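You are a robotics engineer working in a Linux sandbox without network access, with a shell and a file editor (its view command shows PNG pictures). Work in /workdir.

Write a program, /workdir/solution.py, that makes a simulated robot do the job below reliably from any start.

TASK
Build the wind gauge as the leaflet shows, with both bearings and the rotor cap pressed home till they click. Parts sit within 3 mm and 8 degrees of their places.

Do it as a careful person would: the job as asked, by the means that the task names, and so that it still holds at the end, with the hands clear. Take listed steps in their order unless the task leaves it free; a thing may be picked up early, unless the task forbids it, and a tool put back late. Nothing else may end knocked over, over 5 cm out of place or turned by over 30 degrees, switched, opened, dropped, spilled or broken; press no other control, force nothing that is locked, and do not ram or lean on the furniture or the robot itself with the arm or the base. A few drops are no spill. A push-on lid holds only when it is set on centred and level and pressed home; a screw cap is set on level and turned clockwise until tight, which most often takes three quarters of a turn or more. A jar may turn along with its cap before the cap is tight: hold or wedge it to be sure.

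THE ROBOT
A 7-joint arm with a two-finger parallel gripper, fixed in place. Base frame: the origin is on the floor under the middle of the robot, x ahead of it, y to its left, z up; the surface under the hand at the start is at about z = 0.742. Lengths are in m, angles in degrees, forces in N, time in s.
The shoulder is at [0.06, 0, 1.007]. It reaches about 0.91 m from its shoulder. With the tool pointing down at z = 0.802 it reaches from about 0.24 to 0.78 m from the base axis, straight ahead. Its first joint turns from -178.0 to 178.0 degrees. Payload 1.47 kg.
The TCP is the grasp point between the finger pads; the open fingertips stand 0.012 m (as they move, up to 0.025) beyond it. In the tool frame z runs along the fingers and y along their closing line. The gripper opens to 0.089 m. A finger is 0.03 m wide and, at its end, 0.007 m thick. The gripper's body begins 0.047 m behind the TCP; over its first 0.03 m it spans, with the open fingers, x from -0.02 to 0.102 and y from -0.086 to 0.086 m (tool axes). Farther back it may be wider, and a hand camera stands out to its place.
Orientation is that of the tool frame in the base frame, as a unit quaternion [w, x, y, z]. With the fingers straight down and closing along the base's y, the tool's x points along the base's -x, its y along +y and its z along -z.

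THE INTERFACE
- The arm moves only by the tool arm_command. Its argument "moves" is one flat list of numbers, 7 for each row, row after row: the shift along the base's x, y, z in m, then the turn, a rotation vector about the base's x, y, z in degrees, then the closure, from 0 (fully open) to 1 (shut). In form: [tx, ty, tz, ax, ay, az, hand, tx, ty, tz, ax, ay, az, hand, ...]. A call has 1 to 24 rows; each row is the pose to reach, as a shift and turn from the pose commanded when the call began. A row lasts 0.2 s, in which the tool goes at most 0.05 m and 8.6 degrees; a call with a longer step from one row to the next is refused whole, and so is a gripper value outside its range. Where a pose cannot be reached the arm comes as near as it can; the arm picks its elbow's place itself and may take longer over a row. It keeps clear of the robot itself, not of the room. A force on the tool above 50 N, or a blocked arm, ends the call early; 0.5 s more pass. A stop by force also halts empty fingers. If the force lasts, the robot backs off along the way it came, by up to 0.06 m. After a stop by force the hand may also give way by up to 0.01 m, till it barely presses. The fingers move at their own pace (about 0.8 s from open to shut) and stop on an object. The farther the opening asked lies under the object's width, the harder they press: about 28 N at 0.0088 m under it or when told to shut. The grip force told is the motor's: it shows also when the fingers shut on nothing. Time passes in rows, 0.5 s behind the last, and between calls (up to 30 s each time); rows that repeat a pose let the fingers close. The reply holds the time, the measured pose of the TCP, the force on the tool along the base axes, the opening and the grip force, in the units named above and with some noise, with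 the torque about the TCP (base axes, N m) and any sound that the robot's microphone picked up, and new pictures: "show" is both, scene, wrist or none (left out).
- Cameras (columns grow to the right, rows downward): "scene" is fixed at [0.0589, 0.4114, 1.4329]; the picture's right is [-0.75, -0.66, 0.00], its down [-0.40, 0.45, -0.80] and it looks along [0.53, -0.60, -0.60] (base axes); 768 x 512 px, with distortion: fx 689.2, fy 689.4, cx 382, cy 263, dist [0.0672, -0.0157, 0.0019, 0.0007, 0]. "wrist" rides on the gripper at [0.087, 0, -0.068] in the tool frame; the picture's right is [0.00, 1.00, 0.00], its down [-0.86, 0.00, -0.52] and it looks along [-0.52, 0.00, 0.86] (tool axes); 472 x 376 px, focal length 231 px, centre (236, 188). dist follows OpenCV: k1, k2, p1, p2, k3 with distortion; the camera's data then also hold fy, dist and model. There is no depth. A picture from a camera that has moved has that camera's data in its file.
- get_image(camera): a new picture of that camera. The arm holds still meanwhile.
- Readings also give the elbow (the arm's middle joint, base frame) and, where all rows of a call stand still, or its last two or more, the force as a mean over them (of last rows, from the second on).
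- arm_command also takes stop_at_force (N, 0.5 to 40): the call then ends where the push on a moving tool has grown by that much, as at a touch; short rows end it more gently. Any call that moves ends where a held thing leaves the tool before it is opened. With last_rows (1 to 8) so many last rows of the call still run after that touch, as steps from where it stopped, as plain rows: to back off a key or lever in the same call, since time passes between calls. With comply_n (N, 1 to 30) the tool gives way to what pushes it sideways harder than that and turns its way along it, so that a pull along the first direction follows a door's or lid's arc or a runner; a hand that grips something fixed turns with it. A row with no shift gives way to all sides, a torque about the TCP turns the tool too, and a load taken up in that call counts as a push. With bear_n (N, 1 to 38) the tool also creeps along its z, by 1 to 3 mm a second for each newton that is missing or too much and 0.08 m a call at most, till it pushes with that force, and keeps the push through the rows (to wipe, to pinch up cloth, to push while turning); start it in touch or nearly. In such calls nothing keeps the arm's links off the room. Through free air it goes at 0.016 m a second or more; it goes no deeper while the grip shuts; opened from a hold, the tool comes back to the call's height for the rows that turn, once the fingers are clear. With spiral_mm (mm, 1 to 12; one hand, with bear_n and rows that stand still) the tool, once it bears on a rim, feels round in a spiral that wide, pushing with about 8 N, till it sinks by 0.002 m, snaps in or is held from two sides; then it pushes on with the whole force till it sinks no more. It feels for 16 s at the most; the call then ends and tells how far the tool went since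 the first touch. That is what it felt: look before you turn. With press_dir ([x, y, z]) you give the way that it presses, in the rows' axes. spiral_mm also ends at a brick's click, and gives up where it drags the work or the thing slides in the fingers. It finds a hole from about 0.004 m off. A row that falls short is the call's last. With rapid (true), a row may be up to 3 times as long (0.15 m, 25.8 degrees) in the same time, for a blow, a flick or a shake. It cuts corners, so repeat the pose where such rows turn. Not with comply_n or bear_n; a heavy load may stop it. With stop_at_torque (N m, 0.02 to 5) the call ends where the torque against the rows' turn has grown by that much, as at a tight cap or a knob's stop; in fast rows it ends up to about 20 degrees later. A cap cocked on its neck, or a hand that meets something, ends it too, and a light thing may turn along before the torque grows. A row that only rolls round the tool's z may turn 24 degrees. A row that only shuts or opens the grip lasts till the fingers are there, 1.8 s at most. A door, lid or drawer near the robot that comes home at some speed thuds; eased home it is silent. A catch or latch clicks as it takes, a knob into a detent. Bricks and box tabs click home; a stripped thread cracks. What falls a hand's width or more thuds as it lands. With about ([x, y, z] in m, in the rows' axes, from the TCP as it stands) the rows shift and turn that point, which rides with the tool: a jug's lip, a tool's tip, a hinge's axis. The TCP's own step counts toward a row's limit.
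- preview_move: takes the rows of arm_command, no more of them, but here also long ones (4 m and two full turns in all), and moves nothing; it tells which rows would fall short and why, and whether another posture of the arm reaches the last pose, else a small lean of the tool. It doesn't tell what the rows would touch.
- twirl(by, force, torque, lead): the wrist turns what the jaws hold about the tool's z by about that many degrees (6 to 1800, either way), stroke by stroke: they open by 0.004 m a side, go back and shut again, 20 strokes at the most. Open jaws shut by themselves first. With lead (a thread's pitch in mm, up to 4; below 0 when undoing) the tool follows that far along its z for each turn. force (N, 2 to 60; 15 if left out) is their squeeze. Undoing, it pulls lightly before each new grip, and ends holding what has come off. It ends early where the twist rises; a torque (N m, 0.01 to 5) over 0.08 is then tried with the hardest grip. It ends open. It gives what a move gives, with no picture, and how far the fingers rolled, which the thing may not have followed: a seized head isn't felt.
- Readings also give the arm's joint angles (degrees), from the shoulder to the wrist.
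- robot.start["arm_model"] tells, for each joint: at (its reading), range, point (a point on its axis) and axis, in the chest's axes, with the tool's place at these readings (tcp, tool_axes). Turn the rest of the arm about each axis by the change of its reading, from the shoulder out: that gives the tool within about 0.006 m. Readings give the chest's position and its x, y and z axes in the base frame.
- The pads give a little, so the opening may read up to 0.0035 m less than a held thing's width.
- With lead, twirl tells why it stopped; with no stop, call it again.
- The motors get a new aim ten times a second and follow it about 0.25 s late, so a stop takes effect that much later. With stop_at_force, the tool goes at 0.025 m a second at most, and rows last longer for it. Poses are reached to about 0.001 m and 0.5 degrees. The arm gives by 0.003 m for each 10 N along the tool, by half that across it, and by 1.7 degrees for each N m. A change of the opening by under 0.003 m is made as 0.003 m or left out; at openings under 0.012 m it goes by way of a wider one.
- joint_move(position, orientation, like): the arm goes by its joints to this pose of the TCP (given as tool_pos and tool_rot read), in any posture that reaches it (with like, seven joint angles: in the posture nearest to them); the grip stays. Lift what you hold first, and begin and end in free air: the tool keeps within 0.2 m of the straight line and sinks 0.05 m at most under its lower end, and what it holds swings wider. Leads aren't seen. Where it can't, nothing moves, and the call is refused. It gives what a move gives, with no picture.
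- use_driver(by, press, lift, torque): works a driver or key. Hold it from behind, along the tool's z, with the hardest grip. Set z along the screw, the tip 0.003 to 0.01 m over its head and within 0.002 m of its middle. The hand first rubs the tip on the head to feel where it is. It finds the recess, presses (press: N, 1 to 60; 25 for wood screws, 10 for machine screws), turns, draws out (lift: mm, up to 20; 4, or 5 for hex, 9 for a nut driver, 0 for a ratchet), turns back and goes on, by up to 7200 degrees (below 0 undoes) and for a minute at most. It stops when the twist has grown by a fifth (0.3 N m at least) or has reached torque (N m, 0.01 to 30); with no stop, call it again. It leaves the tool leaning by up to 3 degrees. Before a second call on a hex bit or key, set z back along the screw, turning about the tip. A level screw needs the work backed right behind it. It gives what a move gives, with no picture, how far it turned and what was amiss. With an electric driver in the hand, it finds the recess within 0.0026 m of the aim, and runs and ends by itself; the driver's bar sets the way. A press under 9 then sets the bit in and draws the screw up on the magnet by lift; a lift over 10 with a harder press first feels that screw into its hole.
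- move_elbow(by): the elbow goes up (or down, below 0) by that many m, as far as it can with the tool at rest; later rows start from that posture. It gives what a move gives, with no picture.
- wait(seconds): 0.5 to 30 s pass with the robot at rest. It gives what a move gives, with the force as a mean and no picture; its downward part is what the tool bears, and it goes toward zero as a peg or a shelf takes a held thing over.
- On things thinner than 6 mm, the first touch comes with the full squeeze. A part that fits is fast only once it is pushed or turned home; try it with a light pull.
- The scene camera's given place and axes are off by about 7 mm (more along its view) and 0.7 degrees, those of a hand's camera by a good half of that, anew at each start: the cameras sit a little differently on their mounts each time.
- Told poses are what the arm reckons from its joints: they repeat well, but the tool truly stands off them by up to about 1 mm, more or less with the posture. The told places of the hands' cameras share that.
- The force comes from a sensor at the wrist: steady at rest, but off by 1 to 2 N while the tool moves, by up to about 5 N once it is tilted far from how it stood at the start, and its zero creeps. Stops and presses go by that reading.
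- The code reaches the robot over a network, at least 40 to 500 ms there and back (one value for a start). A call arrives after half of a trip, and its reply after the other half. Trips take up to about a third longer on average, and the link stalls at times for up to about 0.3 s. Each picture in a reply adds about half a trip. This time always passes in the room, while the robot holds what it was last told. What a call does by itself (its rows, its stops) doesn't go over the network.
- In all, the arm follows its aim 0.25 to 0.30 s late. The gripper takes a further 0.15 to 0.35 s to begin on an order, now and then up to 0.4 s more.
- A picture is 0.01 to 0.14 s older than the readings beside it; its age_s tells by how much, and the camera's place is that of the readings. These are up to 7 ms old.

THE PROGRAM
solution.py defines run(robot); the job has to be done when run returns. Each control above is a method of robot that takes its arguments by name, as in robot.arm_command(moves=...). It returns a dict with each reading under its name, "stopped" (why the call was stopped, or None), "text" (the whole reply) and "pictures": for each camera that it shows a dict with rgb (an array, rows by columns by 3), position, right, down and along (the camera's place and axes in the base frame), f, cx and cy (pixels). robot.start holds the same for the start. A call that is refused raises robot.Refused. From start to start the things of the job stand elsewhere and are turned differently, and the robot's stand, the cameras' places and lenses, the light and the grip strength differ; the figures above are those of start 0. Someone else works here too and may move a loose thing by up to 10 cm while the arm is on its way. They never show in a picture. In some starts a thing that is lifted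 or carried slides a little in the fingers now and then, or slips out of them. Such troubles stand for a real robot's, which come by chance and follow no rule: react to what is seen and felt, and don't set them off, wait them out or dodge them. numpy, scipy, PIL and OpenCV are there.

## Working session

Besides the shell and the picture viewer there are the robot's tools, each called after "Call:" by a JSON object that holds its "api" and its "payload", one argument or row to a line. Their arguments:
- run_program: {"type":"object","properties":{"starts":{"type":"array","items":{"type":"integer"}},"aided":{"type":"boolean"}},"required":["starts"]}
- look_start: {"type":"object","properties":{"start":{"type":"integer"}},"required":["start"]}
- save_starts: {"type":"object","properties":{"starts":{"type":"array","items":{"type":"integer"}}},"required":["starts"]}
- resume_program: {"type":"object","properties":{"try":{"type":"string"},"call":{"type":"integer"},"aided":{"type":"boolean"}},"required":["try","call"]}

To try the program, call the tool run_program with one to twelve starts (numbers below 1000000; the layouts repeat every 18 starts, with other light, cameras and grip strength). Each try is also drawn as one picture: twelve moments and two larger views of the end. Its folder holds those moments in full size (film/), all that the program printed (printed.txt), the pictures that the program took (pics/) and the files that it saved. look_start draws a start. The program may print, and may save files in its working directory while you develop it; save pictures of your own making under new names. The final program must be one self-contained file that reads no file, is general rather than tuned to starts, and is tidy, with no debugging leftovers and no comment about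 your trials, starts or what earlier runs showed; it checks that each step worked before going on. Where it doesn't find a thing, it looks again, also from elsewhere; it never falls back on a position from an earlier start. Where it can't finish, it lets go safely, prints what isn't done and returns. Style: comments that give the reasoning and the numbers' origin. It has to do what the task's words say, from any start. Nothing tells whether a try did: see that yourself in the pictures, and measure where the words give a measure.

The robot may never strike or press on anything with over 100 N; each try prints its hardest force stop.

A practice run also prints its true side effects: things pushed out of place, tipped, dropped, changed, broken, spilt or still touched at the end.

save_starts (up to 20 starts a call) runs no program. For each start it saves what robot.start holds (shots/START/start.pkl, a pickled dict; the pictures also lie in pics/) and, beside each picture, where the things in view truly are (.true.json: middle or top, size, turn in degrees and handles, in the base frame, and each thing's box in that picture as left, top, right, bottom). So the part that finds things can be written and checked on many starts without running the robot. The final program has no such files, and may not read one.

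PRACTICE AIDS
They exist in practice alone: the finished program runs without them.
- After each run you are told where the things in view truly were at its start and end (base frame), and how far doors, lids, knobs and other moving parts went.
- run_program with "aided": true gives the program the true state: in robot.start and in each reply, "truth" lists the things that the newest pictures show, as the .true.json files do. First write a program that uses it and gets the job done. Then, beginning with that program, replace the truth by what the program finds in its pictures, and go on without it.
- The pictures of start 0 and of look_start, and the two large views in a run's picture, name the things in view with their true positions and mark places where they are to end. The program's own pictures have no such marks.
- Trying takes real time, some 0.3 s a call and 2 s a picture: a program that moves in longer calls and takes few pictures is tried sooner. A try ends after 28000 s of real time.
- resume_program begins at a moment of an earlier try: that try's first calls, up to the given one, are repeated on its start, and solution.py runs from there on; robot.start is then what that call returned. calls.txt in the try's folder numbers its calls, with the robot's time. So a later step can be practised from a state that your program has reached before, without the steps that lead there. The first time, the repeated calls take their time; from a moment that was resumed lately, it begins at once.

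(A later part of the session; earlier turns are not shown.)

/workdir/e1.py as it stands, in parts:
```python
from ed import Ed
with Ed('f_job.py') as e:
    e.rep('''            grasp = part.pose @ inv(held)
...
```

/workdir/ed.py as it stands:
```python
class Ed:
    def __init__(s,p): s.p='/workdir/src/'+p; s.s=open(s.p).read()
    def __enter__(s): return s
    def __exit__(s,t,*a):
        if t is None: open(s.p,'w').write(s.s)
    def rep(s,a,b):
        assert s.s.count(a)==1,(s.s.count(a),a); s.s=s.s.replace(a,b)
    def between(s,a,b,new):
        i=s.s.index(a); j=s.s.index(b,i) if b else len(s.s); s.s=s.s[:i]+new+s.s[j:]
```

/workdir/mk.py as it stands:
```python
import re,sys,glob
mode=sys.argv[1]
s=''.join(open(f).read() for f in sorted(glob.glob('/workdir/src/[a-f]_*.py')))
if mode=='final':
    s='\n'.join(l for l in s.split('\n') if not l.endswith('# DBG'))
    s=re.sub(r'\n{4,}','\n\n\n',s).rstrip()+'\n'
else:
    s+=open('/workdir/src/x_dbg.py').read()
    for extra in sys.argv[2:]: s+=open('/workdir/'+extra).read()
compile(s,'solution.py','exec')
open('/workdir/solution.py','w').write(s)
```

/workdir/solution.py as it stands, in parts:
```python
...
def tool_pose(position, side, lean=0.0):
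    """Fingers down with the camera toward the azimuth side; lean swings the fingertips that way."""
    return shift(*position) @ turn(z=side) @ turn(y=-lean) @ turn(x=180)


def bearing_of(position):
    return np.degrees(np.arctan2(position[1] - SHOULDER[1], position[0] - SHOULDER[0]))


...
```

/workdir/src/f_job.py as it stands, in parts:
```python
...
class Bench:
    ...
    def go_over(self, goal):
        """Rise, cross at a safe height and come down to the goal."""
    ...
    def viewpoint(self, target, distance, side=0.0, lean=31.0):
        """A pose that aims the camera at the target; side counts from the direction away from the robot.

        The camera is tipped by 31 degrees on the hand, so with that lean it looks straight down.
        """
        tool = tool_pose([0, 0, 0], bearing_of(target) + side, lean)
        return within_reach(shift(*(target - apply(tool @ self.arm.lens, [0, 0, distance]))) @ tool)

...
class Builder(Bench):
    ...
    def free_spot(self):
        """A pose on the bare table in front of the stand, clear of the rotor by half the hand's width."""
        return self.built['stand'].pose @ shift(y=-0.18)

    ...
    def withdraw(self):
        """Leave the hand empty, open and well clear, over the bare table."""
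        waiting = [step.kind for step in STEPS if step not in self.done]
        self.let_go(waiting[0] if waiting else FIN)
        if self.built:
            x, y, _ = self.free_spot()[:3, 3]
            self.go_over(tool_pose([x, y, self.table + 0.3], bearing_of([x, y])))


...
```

Call:
{"api": "run_program", "payload": {
  "starts": [300,301,302,303,304,305,306,307,308,309,310,311]
}}

```text
start 300: the program ran to its end; ended at 941 s after 530 calls; force stops 0; side effects: none; picture: runs/030_start300/film.png
truly, at the start (base frame, m): wind gauge arm middle [0.684, 0.004, 0.79], turned -91.0 degrees; rotor hub middle [0.713, 0.373, 0.783], turned -91.0 degrees; wind scoop middle [0.745, 0.282, 0.769], turned -91.0 degrees; wind scoop middle [0.67, 0.283, 0.769], turned -91.0 degrees; wind scoop middle [0.595, 0.284, 0.769], turned -91.0 degrees; wind vane middle [0.687, -0.278, 0.776], turned -78.0 degrees; tail fin middle [0.61, -0.277, 0.784], turned -78.0 degrees; sealed bearing middle [0.538, -0.271, 0.755], turned -78.0 degrees; sealed bearing middle [0.553, -0.344, 0.755], turned -78.0 degrees; rotor cap middle [0.614, 0.375, 0.756], turned -91.0 degrees; rotor parts tray middle [0.663, 0.304, 0.761], turned -91.0 degrees
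truly, at the end (base frame, m): wind gauge arm middle [0.684, 0.004, 0.79], turned -91.0 degrees; rotor hub middle [0.685, 0.113, 0.85], turned -91.0 degrees; wind scoop middle [0.692, 0.063, 0.867], turned -91.0 degrees; wind scoop middle [0.638, 0.133, 0.867], turned 149.0 degrees; wind scoop middle [0.725, 0.144, 0.867], turned 29.0 degrees; wind vane middle [0.682, -0.109, 0.843], turned -89.0 degrees; tail fin middle [0.684, -0.181, 0.885], turned -89.0 degrees; sealed bearing middle [0.682, -0.106, 0.838], turned -73.0 degrees; rotor cap middle [0.685, 0.113, 0.882], turned -159.0 degrees; vane parts tray middle [0.618, -0.295, 0.761], turned -78.0 degrees
All parts of the wind gauge are in place.

start 301: the program ran to its end; ended at 832 s after 498 calls; force stops 0; side effects: none; picture: runs/030_start301/film.png
truly, at the start (base frame, m): wind gauge arm middle [0.701, 0.07, 0.788], turned -75.0 degrees; rotor hub middle [0.631, 0.434, 0.782], turned -75.0 degrees; wind scoop middle [0.686, 0.355, 0.767], turned -75.0 degrees; wind scoop middle [0.613, 0.336, 0.767], turned -75.0 degrees; wind scoop middle [0.541, 0.317, 0.767], turned -75.0 degrees; wind vane middle [0.8, -0.206, 0.774], turned -82.0 degrees; tail fin middle [0.724, -0.199, 0.782], turned -82.0 degrees; sealed bearing middle [0.652, -0.19, 0.753], turned -82.0 degrees; sealed bearing middle [0.663, -0.264, 0.753], turned -82.0 degrees; rotor cap middle [0.534, 0.409, 0.754], turned -75.0 degrees; vane parts tray middle [0.732, -0.219, 0.759], turned -82.0 degrees
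truly, at the end (base frame, m): wind gauge arm middle [0.701, 0.07, 0.788], turned -75.0 degrees; rotor hub middle [0.673, 0.176, 0.849], turned -72.0 degrees; wind scoop middle [0.695, 0.131, 0.866], turned -72.0 degrees; wind scoop middle [0.622, 0.18, 0.866], turned 168.0 degrees; wind scoop middle [0.701, 0.219, 0.866], turned 48.0 degrees; wind vane middle [0.729, -0.039, 0.842], turned -76.0 degrees; rotor cap middle [0.673, 0.176, 0.88], turned -145.0 degrees; vane parts tray middle [0.732, -0.219, 0.759], turned -82.0 degrees
All parts of the wind gauge are in place.

start 302: the program ran to its end; ended at 935 s after 560 calls; force stops 0; side effects: none; picture: runs/030_start302/film.png
truly, at the start (base frame, m): wind gauge arm middle [0.687, -0.178, 0.778], turned -95.0 degrees; rotor hub middle [0.743, 0.189, 0.772], turned -95.0 degrees; wind scoop middle [0.768, 0.096, 0.757], turned -95.0 degrees; wind scoop middle [0.693, 0.102, 0.757], turned -95.0 degrees; wind scoop middle [0.618, 0.108, 0.757], turned -95.0 degrees; wind vane middle [0.686, -0.503, 0.764], turned -111.0 degrees; tail fin middle [0.623, -0.459, 0.772], turned -112.0 degrees; sealed bearing middle [0.565, -0.415, 0.743], turned -112.0 degrees; sealed bearing middle [0.538, -0.485, 0.743], turned -112.0 degrees; rotor cap middle [0.643, 0.197, 0.744], turned -95.0 degrees
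truly, at the end (base frame, m): wind gauge arm middle [0.687, -0.178, 0.778], turned -95.0 degrees; rotor hub middle [0.696, -0.068, 0.839], turned -96.0 degrees; wind scoop middle [0.698, -0.118, 0.855], turned -96.0 degrees; wind scoop middle [0.651, -0.045, 0.855], turned 144.0 degrees; wind scoop middle [0.738, -0.041, 0.855], turned 24.0 degrees; wind vane middle [0.677, -0.29, 0.832], turned -96.0 degrees; tail fin middle [0.67, -0.361, 0.873], turned -95.0 degrees; sealed bearing middle [0.677, -0.287, 0.826], turned -98.0 degrees; rotor cap middle [0.696, -0.068, 0.87], turned 175.0 degrees; vane parts tray middle [0.619, -0.479, 0.749], turned -111.0 degrees
All parts of the wind gauge are in place.

start 303: the program ran to its end; ended at 933 s after 522 calls; force stops 0; side effects: none; picture: runs/030_start303/film.png
truly, at the start (base frame, m): wind gauge arm middle [0.681, -0.121, 0.78], turned -93.0 degrees; rotor hub middle [0.726, 0.247, 0.773], turned -93.0 degrees; wind scoop middle [0.753, 0.155, 0.759], turned -93.0 degrees; wind scoop middle [0.678, 0.159, 0.759], turned -93.0 degrees; wind scoop middle [0.603, 0.163, 0.759], turned -93.0 degrees; wind vane middle [0.698, -0.402, 0.766], turned -88.0 degrees; tail fin middle [0.623, -0.387, 0.773], turned -88.0 degrees; sealed bearing middle [0.552, -0.369, 0.745], turned -88.0 degrees; sealed bearing middle [0.554, -0.444, 0.745], turned -88.0 degrees; rotor cap middle [0.626, 0.253, 0.746], turned -93.0 degrees; rotor parts tray middle [0.672, 0.18, 0.751], turned -93.0 degrees
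truly, at the end (base frame, m): wind gauge arm middle [0.681, -0.121, 0.78], turned -93.0 degrees; rotor hub middle [0.686, -0.011, 0.84], turned -93.0 degrees; wind scoop middle [0.691, -0.062, 0.857], turned -92.0 degrees; wind scoop middle [0.64, 0.009, 0.857], turned 147.0 degrees; wind scoop middle [0.727, 0.018, 0.857], turned 27.0 degrees; wind vane middle [0.674, -0.234, 0.833], turned -93.0 degrees; tail fin middle [0.67, -0.305, 0.874], turned -93.0 degrees; sealed bearing middle [0.675, -0.231, 0.828], turned -88.0 degrees; sealed bearing middle [0.686, -0.011, 0.828], turned -61.0 degrees; rotor cap middle [0.686, -0.011, 0.871], turned -164.0 degrees; vane parts tray middle [0.628, -0.407, 0.751], turned -88.0 degrees
All parts of the wind gauge are in place.

start 304: the program ran to its end; ended at 890 s after 510 calls; force stops 0; side effects: none; picture: runs/030_start304/film.png
truly, at the start (base frame, m): wind gauge arm middle [0.661, 0.148, 0.795], turned -81.0 degrees; rotor hub middle [0.626, 0.517, 0.788], turned -81.0 degrees; wind scoop middle [0.673, 0.433, 0.774], turned -81.0 degrees; wind scoop middle [0.599, 0.421, 0.774], turned -81.0 degrees; wind scoop middle [0.525, 0.409, 0.774], turned -81.0 degrees; wind vane middle [0.758, -0.146, 0.781], turned -76.0 degrees; tail fin middle [0.682, -0.148, 0.788], turned -76.0 degrees; sealed bearing middle [0.609, -0.145, 0.76], turned -76.0 degrees; sealed bearing middle [0.627, -0.218, 0.76], turned -76.0 degrees; rotor cap middle [0.527, 0.501, 0.761], turned -81.0 degrees; rotor parts tray middle [0.588, 0.44, 0.766], turned -81.0 degrees
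truly, at the end (base frame, m): wind gauge arm middle [0.661, 0.148, 0.795], turned -81.0 degrees; rotor hub middle [0.643, 0.257, 0.855], turned -82.0 degrees; wind scoop middle [0.657, 0.208, 0.872], turned -82.0 degrees; wind scoop middle [0.594, 0.268, 0.872], turned 158.0 degrees; wind scoop middle [0.677, 0.294, 0.872], turned 38.0 degrees; wind vane middle [0.679, 0.037, 0.848], turned -80.0 degrees; tail fin middle [0.69, -0.034, 0.889], turned -81.0 degrees; sealed bearing middle [0.678, 0.039, 0.843], turned -57.0 degrees; rotor cap middle [0.643, 0.257, 0.886], turned -150.0 degrees
All parts of the wind gauge are in place.

start 305: the program ran to its end; ended at 873 s after 510 calls; force stops 0; side effects: none; picture: runs/030_start305/film.png
truly, at the start (base frame, m): wind gauge arm middle [0.656, -0.186, 0.792], turned -104.0 degrees; rotor hub middle [0.768, 0.167, 0.785], turned -104.0 degrees; wind scoop middle [0.778, 0.071, 0.771], turned -104.0 degrees; wind scoop middle [0.706, 0.089, 0.771], turned -104.0 degrees; wind scoop middle [0.633, 0.107, 0.771], turned -104.0 degrees; wind vane middle [0.618, -0.497, 0.777], turned -98.0 degrees; tail fin middle [0.547, -0.469, 0.785], turned -99.0 degrees; sealed bearing middle [0.481, -0.439, 0.757], turned -99.0 degrees; sealed bearing middle [0.469, -0.513, 0.757], turned -99.0 degrees; rotor cap middle [0.671, 0.191, 0.758], turned -104.0 degrees
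truly, at the end (base frame, m): wind gauge arm middle [0.656, -0.186, 0.792], turned -104.0 degrees; rotor hub middle [0.682, -0.08, 0.852], turned -105.0 degrees; wind scoop middle [0.676, -0.13, 0.869], turned -105.0 degrees; wind scoop middle [0.641, -0.05, 0.869], turned 135.0 degrees; wind scoop middle [0.728, -0.059, 0.869], turned 15.0 degrees; wind vane middle [0.629, -0.296, 0.845], turned -104.0 degrees; tail fin middle [0.612, -0.366, 0.886], turned -104.0 degrees; sealed bearing middle [0.63, -0.293, 0.84], turned -89.0 degrees; rotor cap middle [0.682, -0.08, 0.883], turned -174.0 degrees
All parts of the wind gauge are in place.

start 306: the program ran to its end; ended at 1039 s after 502 calls; force stops 0; side effects: none; picture: runs/030_start306/film.png
truly, at the start (base frame, m): wind gauge arm middle [0.643, -0.187, 0.791], turned -95.0 degrees; rotor hub middle [0.701, 0.179, 0.784], turned -95.0 degrees; wind scoop middle [0.726, 0.086, 0.77], turned -95.0 degrees; wind scoop middle [0.651, 0.093, 0.77], turned -95.0 degrees; wind scoop middle [0.576, 0.099, 0.77], turned -95.0 degrees; wind vane middle [0.629, -0.489, 0.777], turned -91.0 degrees; tail fin middle [0.554, -0.471, 0.784], turned -91.0 degrees; sealed bearing middle [0.485, -0.449, 0.756], turned -91.0 degrees; sealed bearing middle [0.484, -0.524, 0.756], turned -91.0 degrees; rotor cap middle [0.602, 0.188, 0.757], turned -95.0 degrees; vane parts tray middle [0.559, -0.491, 0.762], turned -91.0 degrees
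truly, at the end (base frame, m): wind gauge arm middle [0.643, -0.187, 0.791], turned -95.0 degrees; rotor hub middle [0.653, -0.077, 0.851], turned -96.0 degrees; wind scoop middle [0.655, -0.128, 0.868], turned -96.0 degrees; wind scoop middle [0.608, -0.054, 0.868], turned 144.0 degrees; wind scoop middle [0.695, -0.05, 0.868], turned 24.0 degrees; wind vane middle [0.633, -0.299, 0.844], turned -95.0 degrees; sealed bearing middle [0.633, -0.296, 0.839], turned -86.0 degrees; rotor cap middle [0.653, -0.077, 0.882], turned 178.0 degrees; wind gauge leaflet middle [0.848, -0.257, 0.878], turned -98.0 degrees; vane parts tray middle [0.559, -0.49, 0.762], turned -91.0 degrees
All parts of the wind gauge are in place.

start 307: the program ran to its end; ended at 933 s after 515 calls; force stops 0; side effects: none; picture: runs/030_start307/film.png
truly, at the start (base frame, m): wind gauge arm middle [0.649, -0.178, 0.795], turned -98.0 degrees; rotor hub middle [0.723, 0.185, 0.788], turned -98.0 degrees; wind scoop middle [0.743, 0.091, 0.774], turned -98.0 degrees; wind scoop middle [0.669, 0.101, 0.774], turned -98.0 degrees; wind scoop middle [0.595, 0.111, 0.774], turned -98.0 degrees; wind vane middle [0.633, -0.457, 0.781], turned -90.0 degrees; tail fin middle [0.558, -0.439, 0.789], turned -91.0 degrees; sealed bearing middle [0.488, -0.418, 0.76], turned -91.0 degrees; sealed bearing middle [0.487, -0.493, 0.76], turned -91.0 degrees; rotor cap middle [0.624, 0.198, 0.761], turned -98.0 degrees
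truly, at the end (base frame, m): wind gauge arm middle [0.649, -0.178, 0.795], turned -98.0 degrees; rotor hub middle [0.664, -0.069, 0.855], turned -99.0 degrees; wind scoop middle [0.663, -0.12, 0.872], turned -99.0 degrees; wind scoop middle [0.621, -0.043, 0.872], turned 140.0 degrees; wind scoop middle [0.708, -0.044, 0.872], turned 21.0 degrees; wind vane middle [0.634, -0.29, 0.848], turned -98.0 degrees; tail fin middle [0.625, -0.36, 0.89], turned -98.0 degrees; sealed bearing middle [0.635, -0.287, 0.843], turned -98.0 degrees; rotor cap middle [0.664, -0.069, 0.887], turned -169.0 degrees; vane parts tray middle [0.562, -0.458, 0.766], turned -91.0 degrees
All parts of the wind gauge are in place.

start 308: the program ran to its end; ended at 903 s after 525 calls; force stops 0; side effects: none; picture: runs/030_start308/film.png
truly, at the start (base frame, m): wind gauge arm middle [0.648, -0.085, 0.782], turned -92.0 degrees; rotor hub middle [0.685, 0.284, 0.775], turned -92.0 degrees; wind scoop middle [0.715, 0.192, 0.761], turned -92.0 degrees; wind scoop middle [0.64, 0.195, 0.761], turned -92.0 degrees; wind scoop middle [0.565, 0.197, 0.761], turned -92.0 degrees; wind vane middle [0.683, -0.423, 0.767], turned -98.0 degrees; tail fin middle [0.611, -0.396, 0.775], turned -98.0 degrees; sealed bearing middle [0.544, -0.367, 0.747], turned -98.0 degrees; sealed bearing middle [0.534, -0.442, 0.747], turned -98.0 degrees; rotor cap middle [0.585, 0.287, 0.748], turned -92.0 degrees
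truly, at the end (base frame, m): wind gauge arm middle [0.648, -0.085, 0.782], turned -92.0 degrees; rotor hub middle [0.651, 0.025, 0.842], turned -90.0 degrees; wind scoop middle [0.658, -0.025, 0.859], turned -90.0 degrees; wind scoop middle [0.604, 0.044, 0.859], turned 150.0 degrees; wind scoop middle [0.691, 0.056, 0.859], turned 30.0 degrees; wind vane middle [0.644, -0.198, 0.835], turned -92.0 degrees; sealed bearing middle [0.644, -0.195, 0.83], turned -88.0 degrees; rotor cap middle [0.651, 0.025, 0.873], turned -163.0 degrees
All parts of the wind gauge are in place.

start 309: the program ran to its end; ended at 923 s after 516 calls; force stops 0; side effects: none; picture: runs/030_start309/film.png
truly, at the start (base frame, m): wind gauge arm middle [0.656, -0.17, 0.778], turned -92.0 degrees; rotor hub middle [0.691, 0.199, 0.771], turned -92.0 degrees; wind scoop middle [0.721, 0.107, 0.757], turned -92.0 degrees; wind scoop middle [0.646, 0.109, 0.757], turned -92.0 degrees; wind scoop middle [0.571, 0.111, 0.757], turned -92.0 degrees; wind vane middle [0.681, -0.471, 0.764], turned -96.0 degrees; tail fin middle [0.608, -0.446, 0.772], turned -96.0 degrees; sealed bearing middle [0.541, -0.418, 0.743], turned -96.0 degrees; sealed bearing middle [0.533, -0.493, 0.743], turned -96.0 degrees; rotor cap middle [0.591, 0.202, 0.744], turned -92.0 degrees
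truly, at the end (base frame, m): wind gauge arm middle [0.656, -0.17, 0.778], turned -92.0 degrees; rotor hub middle [0.659, -0.06, 0.838], turned -89.0 degrees; wind scoop middle [0.667, -0.11, 0.855], turned -89.0 degrees; wind scoop middle [0.611, -0.043, 0.855], turned 151.0 degrees; wind scoop middle [0.698, -0.028, 0.855], turned 31.0 degrees; wind vane middle [0.652, -0.283, 0.831], turned -92.0 degrees; tail fin middle [0.65, -0.355, 0.873], turned -93.0 degrees; sealed bearing middle [0.652, -0.28, 0.826], turned -96.0 degrees; rotor cap middle [0.659, -0.06, 0.87], turned -178.0 degrees; vane parts tray middle [0.611, -0.466, 0.749], turned -96.0 degrees; wind gauge leaflet middle [0.874, -0.223, 0.865], turned -92.0 degrees
All parts of the wind gauge are in place.

start 310: the program ran to its end; ended at 857 s after 524 calls; force stops 0; side effects: none; picture: runs/030_start310/film.png
truly, at the start (base frame, m): wind gauge arm middle [0.682, -0.003, 0.784], turned -88.0 degrees; rotor hub middle [0.695, 0.368, 0.777], turned -88.0 degrees; wind scoop middle [0.73, 0.278, 0.763], turned -88.0 degrees; wind scoop middle [0.655, 0.276, 0.763], turned -88.0 degrees; wind scoop middle [0.58, 0.273, 0.763], turned -88.0 degrees; wind vane middle [0.725, -0.288, 0.77], turned -91.0 degrees; tail fin middle [0.651, -0.27, 0.777], turned -91.0 degrees; sealed bearing middle [0.581, -0.248, 0.749], turned -91.0 degrees; sealed bearing middle [0.58, -0.323, 0.749], turned -91.0 degrees; rotor cap middle [0.595, 0.365, 0.75], turned -88.0 degrees; vane parts tray middle [0.655, -0.29, 0.755], turned -91.0 degrees
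truly, at the end (base frame, m): wind gauge arm middle [0.682, -0.003, 0.784], turned -88.0 degrees; rotor hub middle [0.678, 0.107, 0.844], turned -87.0 degrees; wind scoop middle [0.688, 0.058, 0.861], turned -87.0 degrees; wind scoop middle [0.63, 0.124, 0.861], turned 152.0 degrees; wind scoop middle [0.716, 0.14, 0.861], turned 33.0 degrees; wind vane middle [0.685, -0.115, 0.837], turned -88.0 degrees; sealed bearing middle [0.685, -0.113, 0.832], turned -75.0 degrees; rotor cap middle [0.678, 0.107, 0.875], turned -157.0 degrees; vane parts tray middle [0.655, -0.289, 0.755], turned -91.0 degrees
All parts of the wind gauge are in place.

start 311: the program ran to its end; ended at 879 s after 540 calls; force stops 0; side effects: none; picture: runs/030_start311/film.png
truly, at the start (base frame, m): wind gauge arm middle [0.709, -0.061, 0.777], turned -87.0 degrees; rotor hub middle [0.714, 0.31, 0.77], turned -87.0 degrees; wind scoop middle [0.751, 0.221, 0.756], turned -87.0 degrees; wind scoop middle [0.676, 0.217, 0.756], turned -87.0 degrees; wind scoop middle [0.601, 0.213, 0.756], turned -87.0 degrees; wind vane middle [0.746, -0.347, 0.763], turned -93.0 degrees; tail fin middle [0.673, -0.326, 0.771], turned -93.0 degrees; sealed bearing middle [0.604, -0.302, 0.742], turned -93.0 degrees; sealed bearing middle [0.6, -0.377, 0.742], turned -93.0 degrees; rotor cap middle [0.614, 0.304, 0.743], turned -87.0 degrees
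truly, at the end (base frame, m): wind gauge arm middle [0.709, -0.061, 0.777], turned -87.0 degrees; rotor hub middle [0.703, 0.049, 0.837], turned -85.0 degrees; wind scoop middle [0.715, 0.0, 0.854], turned -85.0 degrees; wind scoop middle [0.655, 0.063, 0.854], turned 155.0 degrees; wind scoop middle [0.74, 0.084, 0.854], turned 35.0 degrees; wind vane middle [0.715, -0.173, 0.83], turned -86.0 degrees; rotor cap middle [0.703, 0.049, 0.869], turned -160.0 degrees; vane parts tray middle [0.676, -0.346, 0.748], turned -93.0 degrees; wind gauge leaflet middle [0.917, -0.11, 0.864], turned -86.0 degrees
All parts of the wind gauge are in place.
```

```bash
cd /workdir && ls runs/030_start301/film runs/030_start301; head -c 600 runs/030_start301/calls.txt; echo; grep -c -i snap runs/030_start30*/calls.txt | head -3; for d in runs/030_*; do echo "$d: $(cat $d/printed.txt | tr '\n' '|')"; done; ls runs/030_start301/pics | tail -4; python3 -c "
from PIL import Image
import glob
print(Image.open('runs/030_start301/film.png').size,[ (f[-20:],Image.open(f).size) for f in sorted(glob.glob('runs/030_start301/film/*.png'))[-3:]])"
```

```text
runs/030_start301:
calls.txt
film
film.png
pics
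printed.txt
solution.py

runs/030_start301/film:
00_0s.png
01_55s.png
02_85s.png
03_120s.png
04_149s.png
05_207s.png
06_258s.png
07_363s.png
08_453s.png
09_625s.png
10_735s.png
11_832s.png
1 1.2 s arm_command
2 5.0 s joint_move
3 5.8 s arm_command
4 6.6 s arm_command
5 9.4 s arm_command
6 10.2 s arm_command
7 12.5 s arm_command
8 13.3 s arm_command
9 34.4 s arm_command
10 35.2 s arm_command
11 38.3 s arm_command
12 39.1 s arm_command
13 41.7 s arm_command
14 42.5 s arm_command
15 47.7 s arm_command
16 48.5 s arm_command
17 51.4 s arm_command
18 52.2 s arm_command
19 54.8 s arm_command
20 55.6 s arm_command
21 58.9 s arm_command
22 59.7 s arm_command
23 65.1 s arm_command
24 67.8 s joint_move
25 68.8 s arm_command
26 69.6 s arm_command
27 71.2 s arm_command
28 72.2 s arm_command

runs/030_start300/calls.txt:0
runs/030_start301/calls.txt:0
runs/030_start302/calls.txt:0
runs/030_start300: All parts of the wind gauge are in place.|
runs/030_start301: All parts of the wind gauge are in place.|
runs/030_start302: All parts of the wind gauge are in place.|
runs/030_start303: All parts of the wind gauge are in place.|
runs/030_start304: All parts of the wind gauge are in place.|
runs/030_start305: All parts of the wind gauge are in place.|
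runs/030_start306: All parts of the wind gauge are in place.|
runs/030_start307: All parts of the wind gauge are in place.|
runs/030_start308: All parts of the wind gauge are in place.|
runs/030_start309: All parts of the wind gauge are in place.|
runs/030_start310: All parts of the wind gauge are in place.|
runs/030_start311: All parts of the wind gauge are in place.|
544_wrist.json
544_wrist.png
547_wrist.json
547_wrist.png
(1280, 1000) [('301/film/09_625s.png', (640, 400)), ('301/film/10_735s.png', (640, 400)), ('301/film/11_832s.png', (640, 400))]
```

View /workdir/runs/030_start301/film.png

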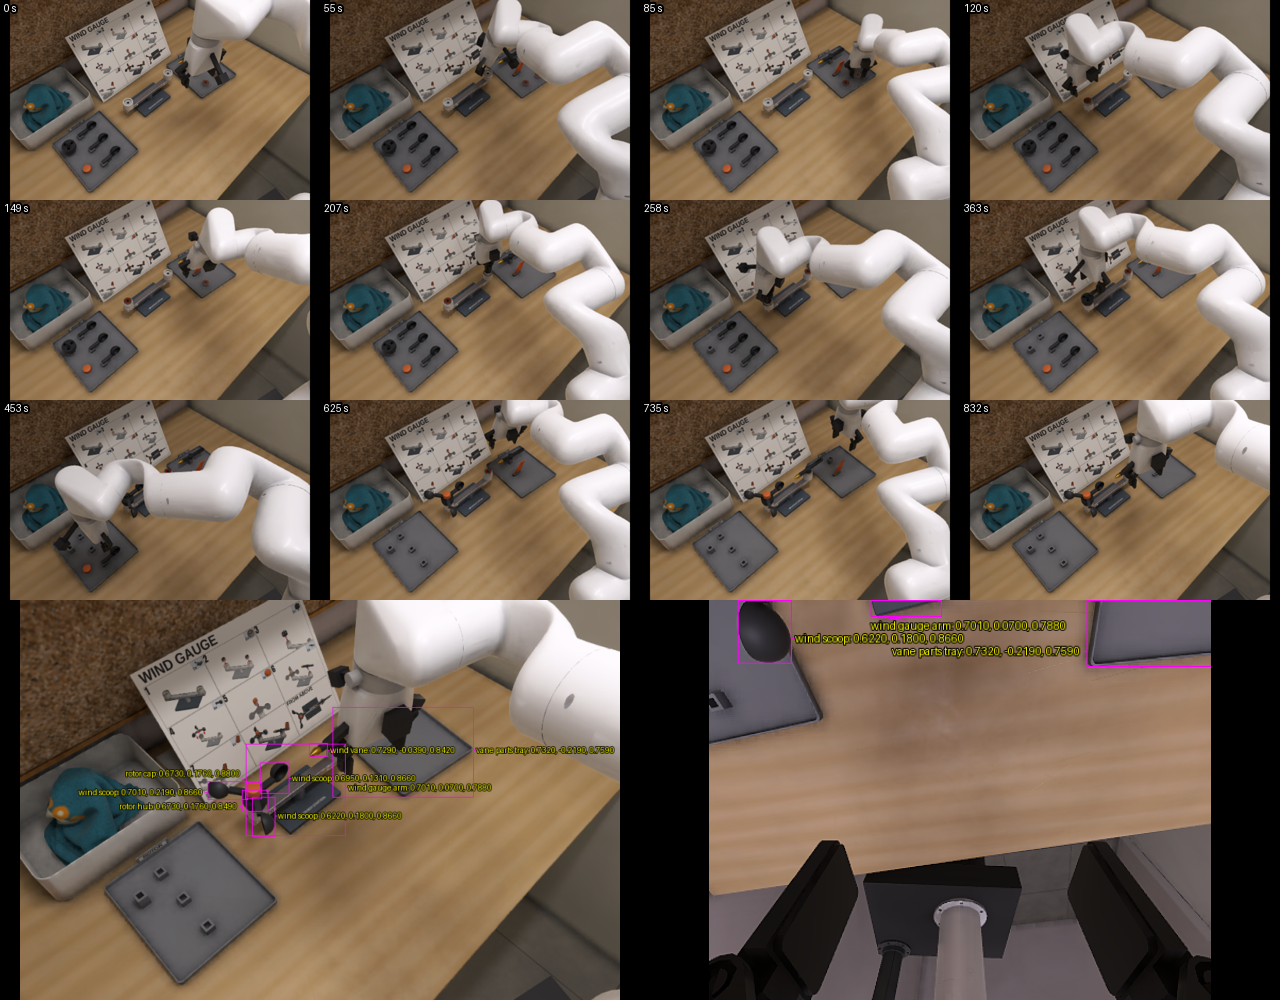

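```bash
cd /workdir && python3 -c "
from PIL import Image,ImageDraw
import glob
S=[301,306,308,310,311]
W=Image.new('RGB',(5*330,2*263))
for i,s in enumerate(S):
    f=sorted(glob.glob(f'runs/030_start{s}/pics/*wrist.png'))[-2:]
    for j,p in enumerate(f):
        im=Image.open(p).convert('RGB').resize((330,263)); ImageDraw.Draw(im).text((4,4),str(s),fill='yellow'); W.paste(im,(330*i,263*j))
W.save('v/fins030.png')"
```

```text
(no output)
```

View /workdir/v/fins030.png

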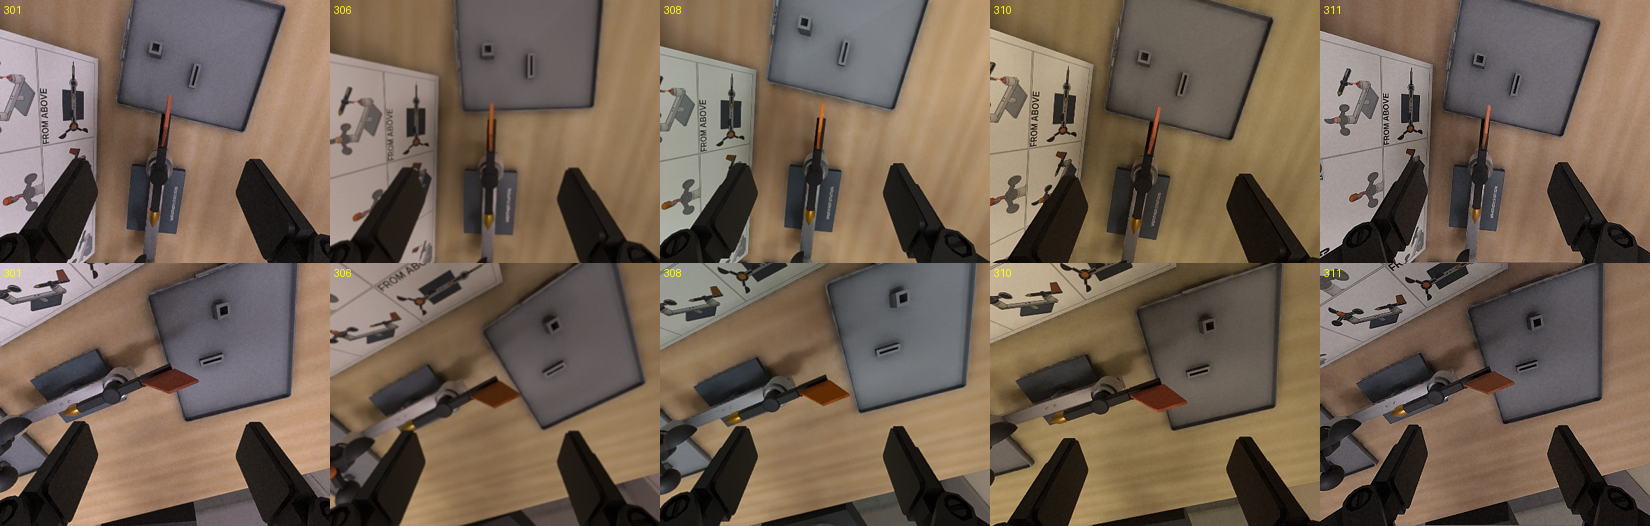

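```bash
cd /workdir && cat > /tmp/e5.py <<'EOF'
from ed import Ed
with Ed('f_job.py') as e:
    e.rep('''            x, y, _ = self.free_spot()[:3, 3]
            self.go_over(tool_pose([x, y, self.table + 0.3], bearing_of([x, y])))
''','''            self.go_over(self.viewpoint(self.free_spot()[:3, 3], 0.44, lean=28))
''')
EOF
PYTHONPATH=. python3 /tmp/e5.py; python3 mk.py final; cp solution.py final_v2.py
```

```text
(no output)
```

Call:
{"api": "run_program", "payload": {
  "starts": [312,313,314,315,316,317,318,319,320,321,322,323]
}}

```text
start 312: the program ran to its end; ended at 991 s after 530 calls; force stops 0; side effects: none; picture: runs/031_start312/film.png
truly, at the start (base frame, m): wind gauge arm middle [0.666, -0.008, 0.793], turned -89.0 degrees; rotor hub middle [0.686, 0.363, 0.786], turned -89.0 degrees; wind scoop middle [0.72, 0.272, 0.772], turned -89.0 degrees; wind scoop middle [0.645, 0.271, 0.772], turned -89.0 degrees; wind scoop middle [0.57, 0.27, 0.772], turned -89.0 degrees; wind vane middle [0.703, -0.345, 0.779], turned -97.0 degrees; tail fin middle [0.631, -0.318, 0.787], turned -97.0 degrees; sealed bearing middle [0.564, -0.29, 0.758], turned -97.0 degrees; sealed bearing middle [0.555, -0.364, 0.758], turned -97.0 degrees; rotor cap middle [0.586, 0.361, 0.759], turned -89.0 degrees; vane parts tray middle [0.634, -0.339, 0.764], turned -97.0 degrees
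truly, at the end (base frame, m): wind gauge arm middle [0.666, -0.008, 0.793], turned -89.0 degrees; rotor hub middle [0.665, 0.103, 0.853], turned -91.0 degrees; wind scoop middle [0.672, 0.053, 0.87], turned -90.0 degrees; wind scoop middle [0.618, 0.122, 0.87], turned 149.0 degrees; wind scoop middle [0.704, 0.134, 0.87], turned 29.0 degrees; wind vane middle [0.667, -0.12, 0.846], turned -90.0 degrees; tail fin middle [0.667, -0.192, 0.888], turned -90.0 degrees; sealed bearing middle [0.667, -0.118, 0.841], turned -73.0 degrees; rotor cap middle [0.665, 0.103, 0.885], turned -164.0 degrees
vane bearing: the bearing is not where it was.
All parts of the wind gauge are in place.

start 313: the program ran to its end; ended at 887 s after 527 calls; force stops 0; side effects: none; picture: runs/031_start313/film.png
truly, at the start (base frame, m): wind gauge arm middle [0.653, -0.196, 0.778], turned -93.0 degrees; rotor hub middle [0.697, 0.173, 0.771], turned -93.0 degrees; wind scoop middle [0.725, 0.08, 0.757], turned -93.0 degrees; wind scoop middle [0.65, 0.084, 0.757], turned -93.0 degrees; wind scoop middle [0.575, 0.088, 0.757], turned -93.0 degrees; wind vane middle [0.682, -0.529, 0.764], turned -104.0 degrees; tail fin middle [0.614, -0.494, 0.772], turned -104.0 degrees; sealed bearing middle [0.551, -0.458, 0.743], turned -104.0 degrees; sealed bearing middle [0.532, -0.531, 0.743], turned -104.0 degrees; rotor cap middle [0.597, 0.178, 0.744], turned -93.0 degrees; vane parts tray middle [0.614, -0.515, 0.749], turned -104.0 degrees; wind gauge leaflet middle [0.88, -0.271, 0.865], turned -92.0 degrees; rotor parts tray middle [0.643, 0.105, 0.749], turned -93.0 degrees
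truly, at the end (base frame, m): wind gauge arm middle [0.653, -0.196, 0.778], turned -93.0 degrees; rotor hub middle [0.658, -0.086, 0.838], turned -93.0 degrees; wind scoop middle [0.663, -0.136, 0.855], turned -93.0 degrees; wind scoop middle [0.612, -0.065, 0.855], turned 147.0 degrees; wind scoop middle [0.7, -0.057, 0.855], turned 27.0 degrees; wind vane middle [0.648, -0.308, 0.831], turned -93.0 degrees; tail fin middle [0.644, -0.38, 0.873], turned -93.0 degrees; sealed bearing middle [0.648, -0.305, 0.826], turned -98.0 degrees; rotor cap middle [0.658, -0.086, 0.87], turned -177.0 degrees
All parts of the wind gauge are in place.

start 314: the program ran to its end; ended at 919 s after 523 calls; force stops 0; side effects: none; picture: runs/031_start314/film.png
truly, at the start (base frame, m): wind gauge arm middle [0.692, 0.028, 0.778], turned -82.0 degrees; rotor hub middle [0.663, 0.398, 0.771], turned -82.0 degrees; wind scoop middle [0.708, 0.312, 0.757], turned -82.0 degrees; wind scoop middle [0.634, 0.302, 0.757], turned -82.0 degrees; wind scoop middle [0.56, 0.291, 0.757], turned -82.0 degrees; wind vane middle [0.775, -0.247, 0.764], turned -84.0 degrees; tail fin middle [0.699, -0.237, 0.772], turned -85.0 degrees; sealed bearing middle [0.628, -0.224, 0.743], turned -85.0 degrees; sealed bearing middle [0.635, -0.299, 0.743], turned -85.0 degrees; rotor cap middle [0.564, 0.383, 0.744], turned -82.0 degrees; vane parts tray middle [0.706, -0.257, 0.749], turned -85.0 degrees; wind gauge leaflet middle [0.927, -0.026, 0.865], turned -84.0 degrees
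truly, at the end (base frame, m): wind gauge arm middle [0.692, 0.028, 0.778], turned -82.0 degrees; rotor hub middle [0.676, 0.137, 0.838], turned -82.0 degrees; wind scoop middle [0.69, 0.088, 0.855], turned -82.0 degrees; wind scoop middle [0.627, 0.148, 0.855], turned 158.0 degrees; wind scoop middle [0.711, 0.174, 0.855], turned 38.0 degrees; wind vane middle [0.709, -0.084, 0.831], turned -82.0 degrees; tail fin middle [0.718, -0.154, 0.873], turned -83.0 degrees; sealed bearing middle [0.708, -0.081, 0.826], turned -70.0 degrees; rotor cap middle [0.676, 0.137, 0.87], turned -151.0 degrees
All parts of the wind gauge are in place.

start 315: the program ran to its end; ended at 959 s after 535 calls; force stops 0; side effects: none; picture: runs/031_start315/film.png
truly, at the start (base frame, m): wind gauge arm middle [0.636, -0.283, 0.795], turned -99.0 degrees; rotor hub middle [0.721, 0.078, 0.788], turned -99.0 degrees; wind scoop middle [0.738, -0.017, 0.774], turned -99.0 degrees; wind scoop middle [0.664, -0.005, 0.774], turned -99.0 degrees; wind scoop middle [0.59, 0.007, 0.774], turned -99.0 degrees; wind vane middle [0.618, -0.568, 0.781], turned -101.0 degrees; tail fin middle [0.548, -0.537, 0.788], turned -101.0 degrees; sealed bearing middle [0.484, -0.504, 0.76], turned -101.0 degrees; sealed bearing middle [0.469, -0.577, 0.76], turned -101.0 degrees; rotor cap middle [0.622, 0.094, 0.761], turned -99.0 degrees
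truly, at the end (base frame, m): wind gauge arm middle [0.636, -0.283, 0.795], turned -99.0 degrees; rotor hub middle [0.654, -0.175, 0.855], turned -98.0 degrees; wind scoop middle [0.654, -0.225, 0.872], turned -98.0 degrees; wind scoop middle [0.61, -0.15, 0.872], turned 142.0 degrees; wind scoop middle [0.697, -0.149, 0.872], turned 22.0 degrees; wind vane middle [0.618, -0.395, 0.848], turned -100.0 degrees; tail fin middle [0.606, -0.465, 0.889], turned -100.0 degrees; sealed bearing middle [0.618, -0.392, 0.843], turned -102.0 degrees; sealed bearing middle [0.654, -0.175, 0.843], turned -78.0 degrees; rotor cap middle [0.654, -0.175, 0.886], turned 175.0 degrees
All parts of the wind gauge are in place.

start 316: the program ran to its end; ended at 871 s after 529 calls; force stops 0; side effects: none; picture: runs/031_start316/film.png
truly, at the start (base frame, m): wind gauge arm middle [0.658, -0.046, 0.776], turned -98.0 degrees; rotor hub middle [0.733, 0.317, 0.769], turned -98.0 degrees; wind scoop middle [0.753, 0.222, 0.755], turned -98.0 degrees; wind scoop middle [0.679, 0.233, 0.755], turned -98.0 degrees; wind scoop middle [0.604, 0.243, 0.755], turned -98.0 degrees; wind vane middle [0.661, -0.369, 0.762], turned -107.0 degrees; tail fin middle [0.594, -0.331, 0.769], turned -107.0 degrees; sealed bearing middle [0.533, -0.292, 0.741], turned -107.0 degrees; sealed bearing middle [0.512, -0.364, 0.741], turned -107.0 degrees; rotor cap middle [0.634, 0.331, 0.742], turned -98.0 degrees
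truly, at the end (base frame, m): wind gauge arm middle [0.658, -0.046, 0.776], turned -98.0 degrees; rotor hub middle [0.673, 0.063, 0.836], turned -96.0 degrees; wind scoop middle [0.675, 0.012, 0.853], turned -96.0 degrees; wind scoop middle [0.628, 0.086, 0.853], turned 144.0 degrees; wind scoop middle [0.716, 0.09, 0.853], turned 24.0 degrees; wind vane middle [0.643, -0.158, 0.829], turned -97.0 degrees; tail fin middle [0.634, -0.229, 0.87], turned -98.0 degrees; sealed bearing middle [0.643, -0.155, 0.824], turned -90.0 degrees; rotor cap middle [0.673, 0.063, 0.867], turned -165.0 degrees
All parts of the wind gauge are in place.

start 317: the program ran to its end; ended at 962 s after 465 calls; force stops 0; side effects: none; picture: runs/031_start317/film.png
truly, at the start (base frame, m): wind gauge arm middle [0.649, -0.116, 0.794], turned -94.0 degrees; rotor hub middle [0.696, 0.252, 0.787], turned -94.0 degrees; wind scoop middle [0.723, 0.159, 0.773], turned -94.0 degrees; wind scoop middle [0.648, 0.164, 0.773], turned -94.0 degrees; wind scoop middle [0.574, 0.168, 0.773], turned -94.0 degrees; wind vane middle [0.67, -0.396, 0.78], turned -90.0 degrees; tail fin middle [0.595, -0.379, 0.787], turned -90.0 degrees; sealed bearing middle [0.525, -0.359, 0.759], turned -90.0 degrees; sealed bearing middle [0.525, -0.434, 0.759], turned -90.0 degrees; rotor cap middle [0.597, 0.258, 0.76], turned -94.0 degrees; rotor parts tray middle [0.642, 0.185, 0.765], turned -94.0 degrees
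truly, at the end (base frame, m): wind gauge arm middle [0.649, -0.116, 0.794], turned -94.0 degrees; rotor hub middle [0.655, -0.006, 0.854], turned -92.0 degrees; wind scoop middle [0.661, -0.057, 0.871], turned -91.0 degrees; wind scoop middle [0.609, 0.013, 0.871], turned 148.0 degrees; wind scoop middle [0.696, 0.024, 0.871], turned 28.0 degrees; wind vane middle [0.504, -0.28, 0.768], turned -78.0 degrees; tail fin middle [0.594, -0.379, 0.787], turned -90.0 degrees; sealed bearing middle [0.642, -0.226, 0.842], turned -88.0 degrees; rotor cap middle [0.655, -0.006, 0.885], turned -165.0 degrees
vane: the part slipped out of the fingers.
Stopped: no upright vane was found.
Not done: vane, fin.

start 318: the program ran to its end; ended at 890 s after 518 calls; force stops 0; side effects: none; picture: runs/031_start318/film.png
truly, at the start (base frame, m): wind gauge arm middle [0.684, 0.004, 0.792], turned -91.0 degrees; rotor hub middle [0.713, 0.373, 0.786], turned -91.0 degrees; wind scoop middle [0.745, 0.282, 0.771], turned -91.0 degrees; wind scoop middle [0.67, 0.283, 0.771], turned -91.0 degrees; wind scoop middle [0.595, 0.284, 0.771], turned -91.0 degrees; wind vane middle [0.687, -0.278, 0.778], turned -78.0 degrees; tail fin middle [0.61, -0.277, 0.786], turned -78.0 degrees; sealed bearing middle [0.538, -0.271, 0.757], turned -78.0 degrees; sealed bearing middle [0.553, -0.344, 0.757], turned -78.0 degrees; rotor cap middle [0.614, 0.375, 0.758], turned -91.0 degrees
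truly, at the end (base frame, m): wind gauge arm middle [0.684, 0.004, 0.792], turned -91.0 degrees; rotor hub middle [0.685, 0.113, 0.853], turned -90.0 degrees; wind scoop middle [0.693, 0.063, 0.869], turned -90.0 degrees; wind scoop middle [0.638, 0.132, 0.869], turned 150.0 degrees; wind scoop middle [0.725, 0.145, 0.869], turned 30.0 degrees; wind vane middle [0.683, -0.109, 0.846], turned -91.0 degrees; tail fin middle [0.682, -0.181, 0.887], turned -91.0 degrees; sealed bearing middle [0.682, -0.106, 0.84], turned -73.0 degrees; rotor cap middle [0.685, 0.113, 0.884], turned -159.0 degrees
All parts of the wind gauge are in place.

start 319: the program ran to its end; ended at 966 s after 516 calls; force stops 0; side effects: none; picture: runs/031_start319/film.png
truly, at the start (base frame, m): wind gauge arm middle [0.701, 0.07, 0.777], turned -75.0 degrees; rotor hub middle [0.631, 0.434, 0.77], turned -75.0 degrees; wind scoop middle [0.686, 0.355, 0.756], turned -75.0 degrees; wind scoop middle [0.613, 0.336, 0.756], turned -75.0 degrees; wind scoop middle [0.541, 0.317, 0.756], turned -75.0 degrees; wind vane middle [0.8, -0.206, 0.763], turned -82.0 degrees; tail fin middle [0.724, -0.199, 0.77], turned -82.0 degrees; sealed bearing middle [0.652, -0.19, 0.742], turned -82.0 degrees; sealed bearing middle [0.663, -0.264, 0.742], turned -82.0 degrees; rotor cap middle [0.534, 0.409, 0.743], turned -75.0 degrees; vane parts tray middle [0.732, -0.219, 0.748], turned -82.0 degrees
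truly, at the end (base frame, m): wind gauge arm middle [0.701, 0.07, 0.777], turned -75.0 degrees; rotor hub middle [0.673, 0.176, 0.837], turned -73.0 degrees; wind scoop middle [0.695, 0.131, 0.854], turned -73.0 degrees; wind scoop middle [0.622, 0.18, 0.854], turned 167.0 degrees; wind scoop middle [0.701, 0.218, 0.854], turned 47.0 degrees; wind vane middle [0.729, -0.039, 0.83], turned -75.0 degrees; tail fin middle [0.747, -0.108, 0.871], turned -75.0 degrees; sealed bearing middle [0.728, -0.036, 0.825], turned -67.0 degrees; rotor cap middle [0.673, 0.176, 0.868], turned -159.0 degrees
All parts of the wind gauge are in place.

start 320: the program ran to its end; ended at 896 s after 538 calls; force stops 0; side effects: none; picture: runs/031_start320/film.png
truly, at the start (base frame, m): wind gauge arm middle [0.687, -0.178, 0.787], turned -95.0 degrees; rotor hub middle [0.743, 0.189, 0.781], turned -95.0 degrees; wind scoop middle [0.768, 0.096, 0.766], turned -95.0 degrees; wind scoop middle [0.693, 0.102, 0.766], turned -95.0 degrees; wind scoop middle [0.618, 0.108, 0.766], turned -95.0 degrees; wind vane middle [0.686, -0.503, 0.773], turned -111.0 degrees; tail fin middle [0.623, -0.459, 0.781], turned -112.0 degrees; sealed bearing middle [0.565, -0.415, 0.752], turned -112.0 degrees; sealed bearing middle [0.538, -0.485, 0.752], turned -112.0 degrees; rotor cap middle [0.643, 0.197, 0.753], turned -95.0 degrees
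truly, at the end (base frame, m): wind gauge arm middle [0.687, -0.178, 0.787], turned -95.0 degrees; rotor hub middle [0.696, -0.068, 0.848], turned -96.0 degrees; wind scoop middle [0.698, -0.118, 0.864], turned -96.0 degrees; wind scoop middle [0.651, -0.045, 0.864], turned 144.0 degrees; wind scoop middle [0.738, -0.04, 0.864], turned 24.0 degrees; wind vane middle [0.677, -0.29, 0.84], turned -96.0 degrees; tail fin middle [0.67, -0.361, 0.882], turned -96.0 degrees; sealed bearing middle [0.677, -0.287, 0.835], turned -97.0 degrees; rotor cap middle [0.696, -0.068, 0.879], turned -179.0 degrees
All parts of the wind gauge are in place.

start 321: the program ran to its end; ended at 963 s after 529 calls; force stops 0; side effects: none; picture: runs/031_start321/film.png
truly, at the start (base frame, m): wind gauge arm middle [0.681, -0.121, 0.794], turned -93.0 degrees; rotor hub middle [0.726, 0.247, 0.787], turned -93.0 degrees; wind scoop middle [0.753, 0.155, 0.773], turned -93.0 degrees; wind scoop middle [0.678, 0.159, 0.773], turned -93.0 degrees; wind scoop middle [0.603, 0.163, 0.773], turned -93.0 degrees; wind vane middle [0.698, -0.402, 0.78], turned -88.0 degrees; tail fin middle [0.623, -0.387, 0.788], turned -88.0 degrees; sealed bearing middle [0.552, -0.369, 0.759], turned -88.0 degrees; sealed bearing middle [0.554, -0.444, 0.759], turned -88.0 degrees; rotor cap middle [0.626, 0.253, 0.76], turned -93.0 degrees; vane parts tray middle [0.628, -0.407, 0.765], turned -88.0 degrees
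truly, at the end (base frame, m): wind gauge arm middle [0.681, -0.121, 0.794], turned -93.0 degrees; rotor hub middle [0.687, -0.011, 0.854], turned -92.0 degrees; wind scoop middle [0.692, -0.061, 0.871], turned -92.0 degrees; wind scoop middle [0.64, 0.009, 0.871], turned 148.0 degrees; wind scoop middle [0.727, 0.019, 0.871], turned 28.0 degrees; wind vane middle [0.675, -0.234, 0.847], turned -94.0 degrees; tail fin middle [0.67, -0.305, 0.889], turned -94.0 degrees; sealed bearing middle [0.675, -0.231, 0.842], turned -87.0 degrees; rotor cap middle [0.687, -0.011, 0.886], turned -163.0 degrees
All parts of the wind gauge are in place.

start 322: the program ran to its end; ended at 763 s after 424 calls; force stops 0; side effects: none; picture: runs/031_start322/film.png
truly, at the start (base frame, m): wind gauge arm middle [0.661, 0.148, 0.789], turned -81.0 degrees; rotor hub middle [0.626, 0.517, 0.783], turned -81.0 degrees; wind scoop middle [0.673, 0.433, 0.768], turned -81.0 degrees; wind scoop middle [0.599, 0.421, 0.768], turned -81.0 degrees; wind scoop middle [0.525, 0.409, 0.768], turned -81.0 degrees; wind vane middle [0.758, -0.146, 0.775], turned -76.0 degrees; tail fin middle [0.682, -0.148, 0.783], turned -76.0 degrees; sealed bearing middle [0.609, -0.145, 0.754], turned -76.0 degrees; sealed bearing middle [0.627, -0.218, 0.754], turned -76.0 degrees; rotor cap middle [0.527, 0.501, 0.755], turned -81.0 degrees; vane parts tray middle [0.691, -0.166, 0.76], turned -76.0 degrees
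truly, at the end (base frame, m): wind gauge arm middle [0.661, 0.148, 0.789], turned -81.0 degrees; rotor hub middle [0.642, 0.256, 0.85], turned -82.0 degrees; wind scoop middle [0.673, 0.433, 0.768], turned -81.0 degrees; wind scoop middle [0.656, 0.207, 0.865], turned -82.0 degrees; wind scoop middle [0.593, 0.267, 0.865], turned 158.0 degrees; wind vane middle [0.758, -0.146, 0.775], turned -76.0 degrees; tail fin middle [0.682, -0.148, 0.783], turned -76.0 degrees; sealed bearing middle [0.678, 0.039, 0.837], turned 16.0 degrees; rotor cap middle [0.527, 0.501, 0.755], turned -81.0 degrees
vane bearing: the part slipped out of the fingers.
third scoop: the scoop is out of reach.
third scoop: the scoop is out of reach.
third scoop: the scoop is out of reach.
third scoop: the scoop is out of reach.
third scoop: the scoop is out of reach.
third scoop: the scoop is out of reach.
third scoop: the scoop is out of reach.
third scoop: the scoop is out of reach.
Stopped: the third scoop could not be set in.
Not done: third scoop, cap, vane, fin.

start 323: the program ran to its end; ended at 902 s after 519 calls; force stops 0; side effects: none; picture: runs/031_start323/film.png
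truly, at the start (base frame, m): wind gauge arm middle [0.656, -0.186, 0.784], turned -104.0 degrees; rotor hub middle [0.768, 0.167, 0.777], turned -104.0 degrees; wind scoop middle [0.778, 0.071, 0.763], turned -104.0 degrees; wind scoop middle [0.706, 0.089, 0.763], turned -104.0 degrees; wind scoop middle [0.633, 0.107, 0.763], turned -104.0 degrees; wind vane middle [0.618, -0.497, 0.77], turned -98.0 degrees; tail fin middle [0.547, -0.469, 0.778], turned -99.0 degrees; sealed bearing middle [0.481, -0.439, 0.749], turned -99.0 degrees; sealed bearing middle [0.469, -0.513, 0.749], turned -99.0 degrees; rotor cap middle [0.671, 0.191, 0.75], turned -104.0 degrees
truly, at the end (base frame, m): wind gauge arm middle [0.656, -0.186, 0.784], turned -104.0 degrees; rotor hub middle [0.682, -0.079, 0.844], turned -105.0 degrees; wind scoop middle [0.676, -0.13, 0.861], turned -105.0 degrees; wind scoop middle [0.642, -0.049, 0.861], turned 135.0 degrees; wind scoop middle [0.728, -0.059, 0.861], turned 15.0 degrees; wind vane middle [0.629, -0.296, 0.837], turned -104.0 degrees; tail fin middle [0.612, -0.366, 0.879], turned -104.0 degrees; sealed bearing middle [0.63, -0.293, 0.832], turned -89.0 degrees; rotor cap middle [0.682, -0.079, 0.876], turned -173.0 degrees
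All parts of the wind gauge are in place.
```

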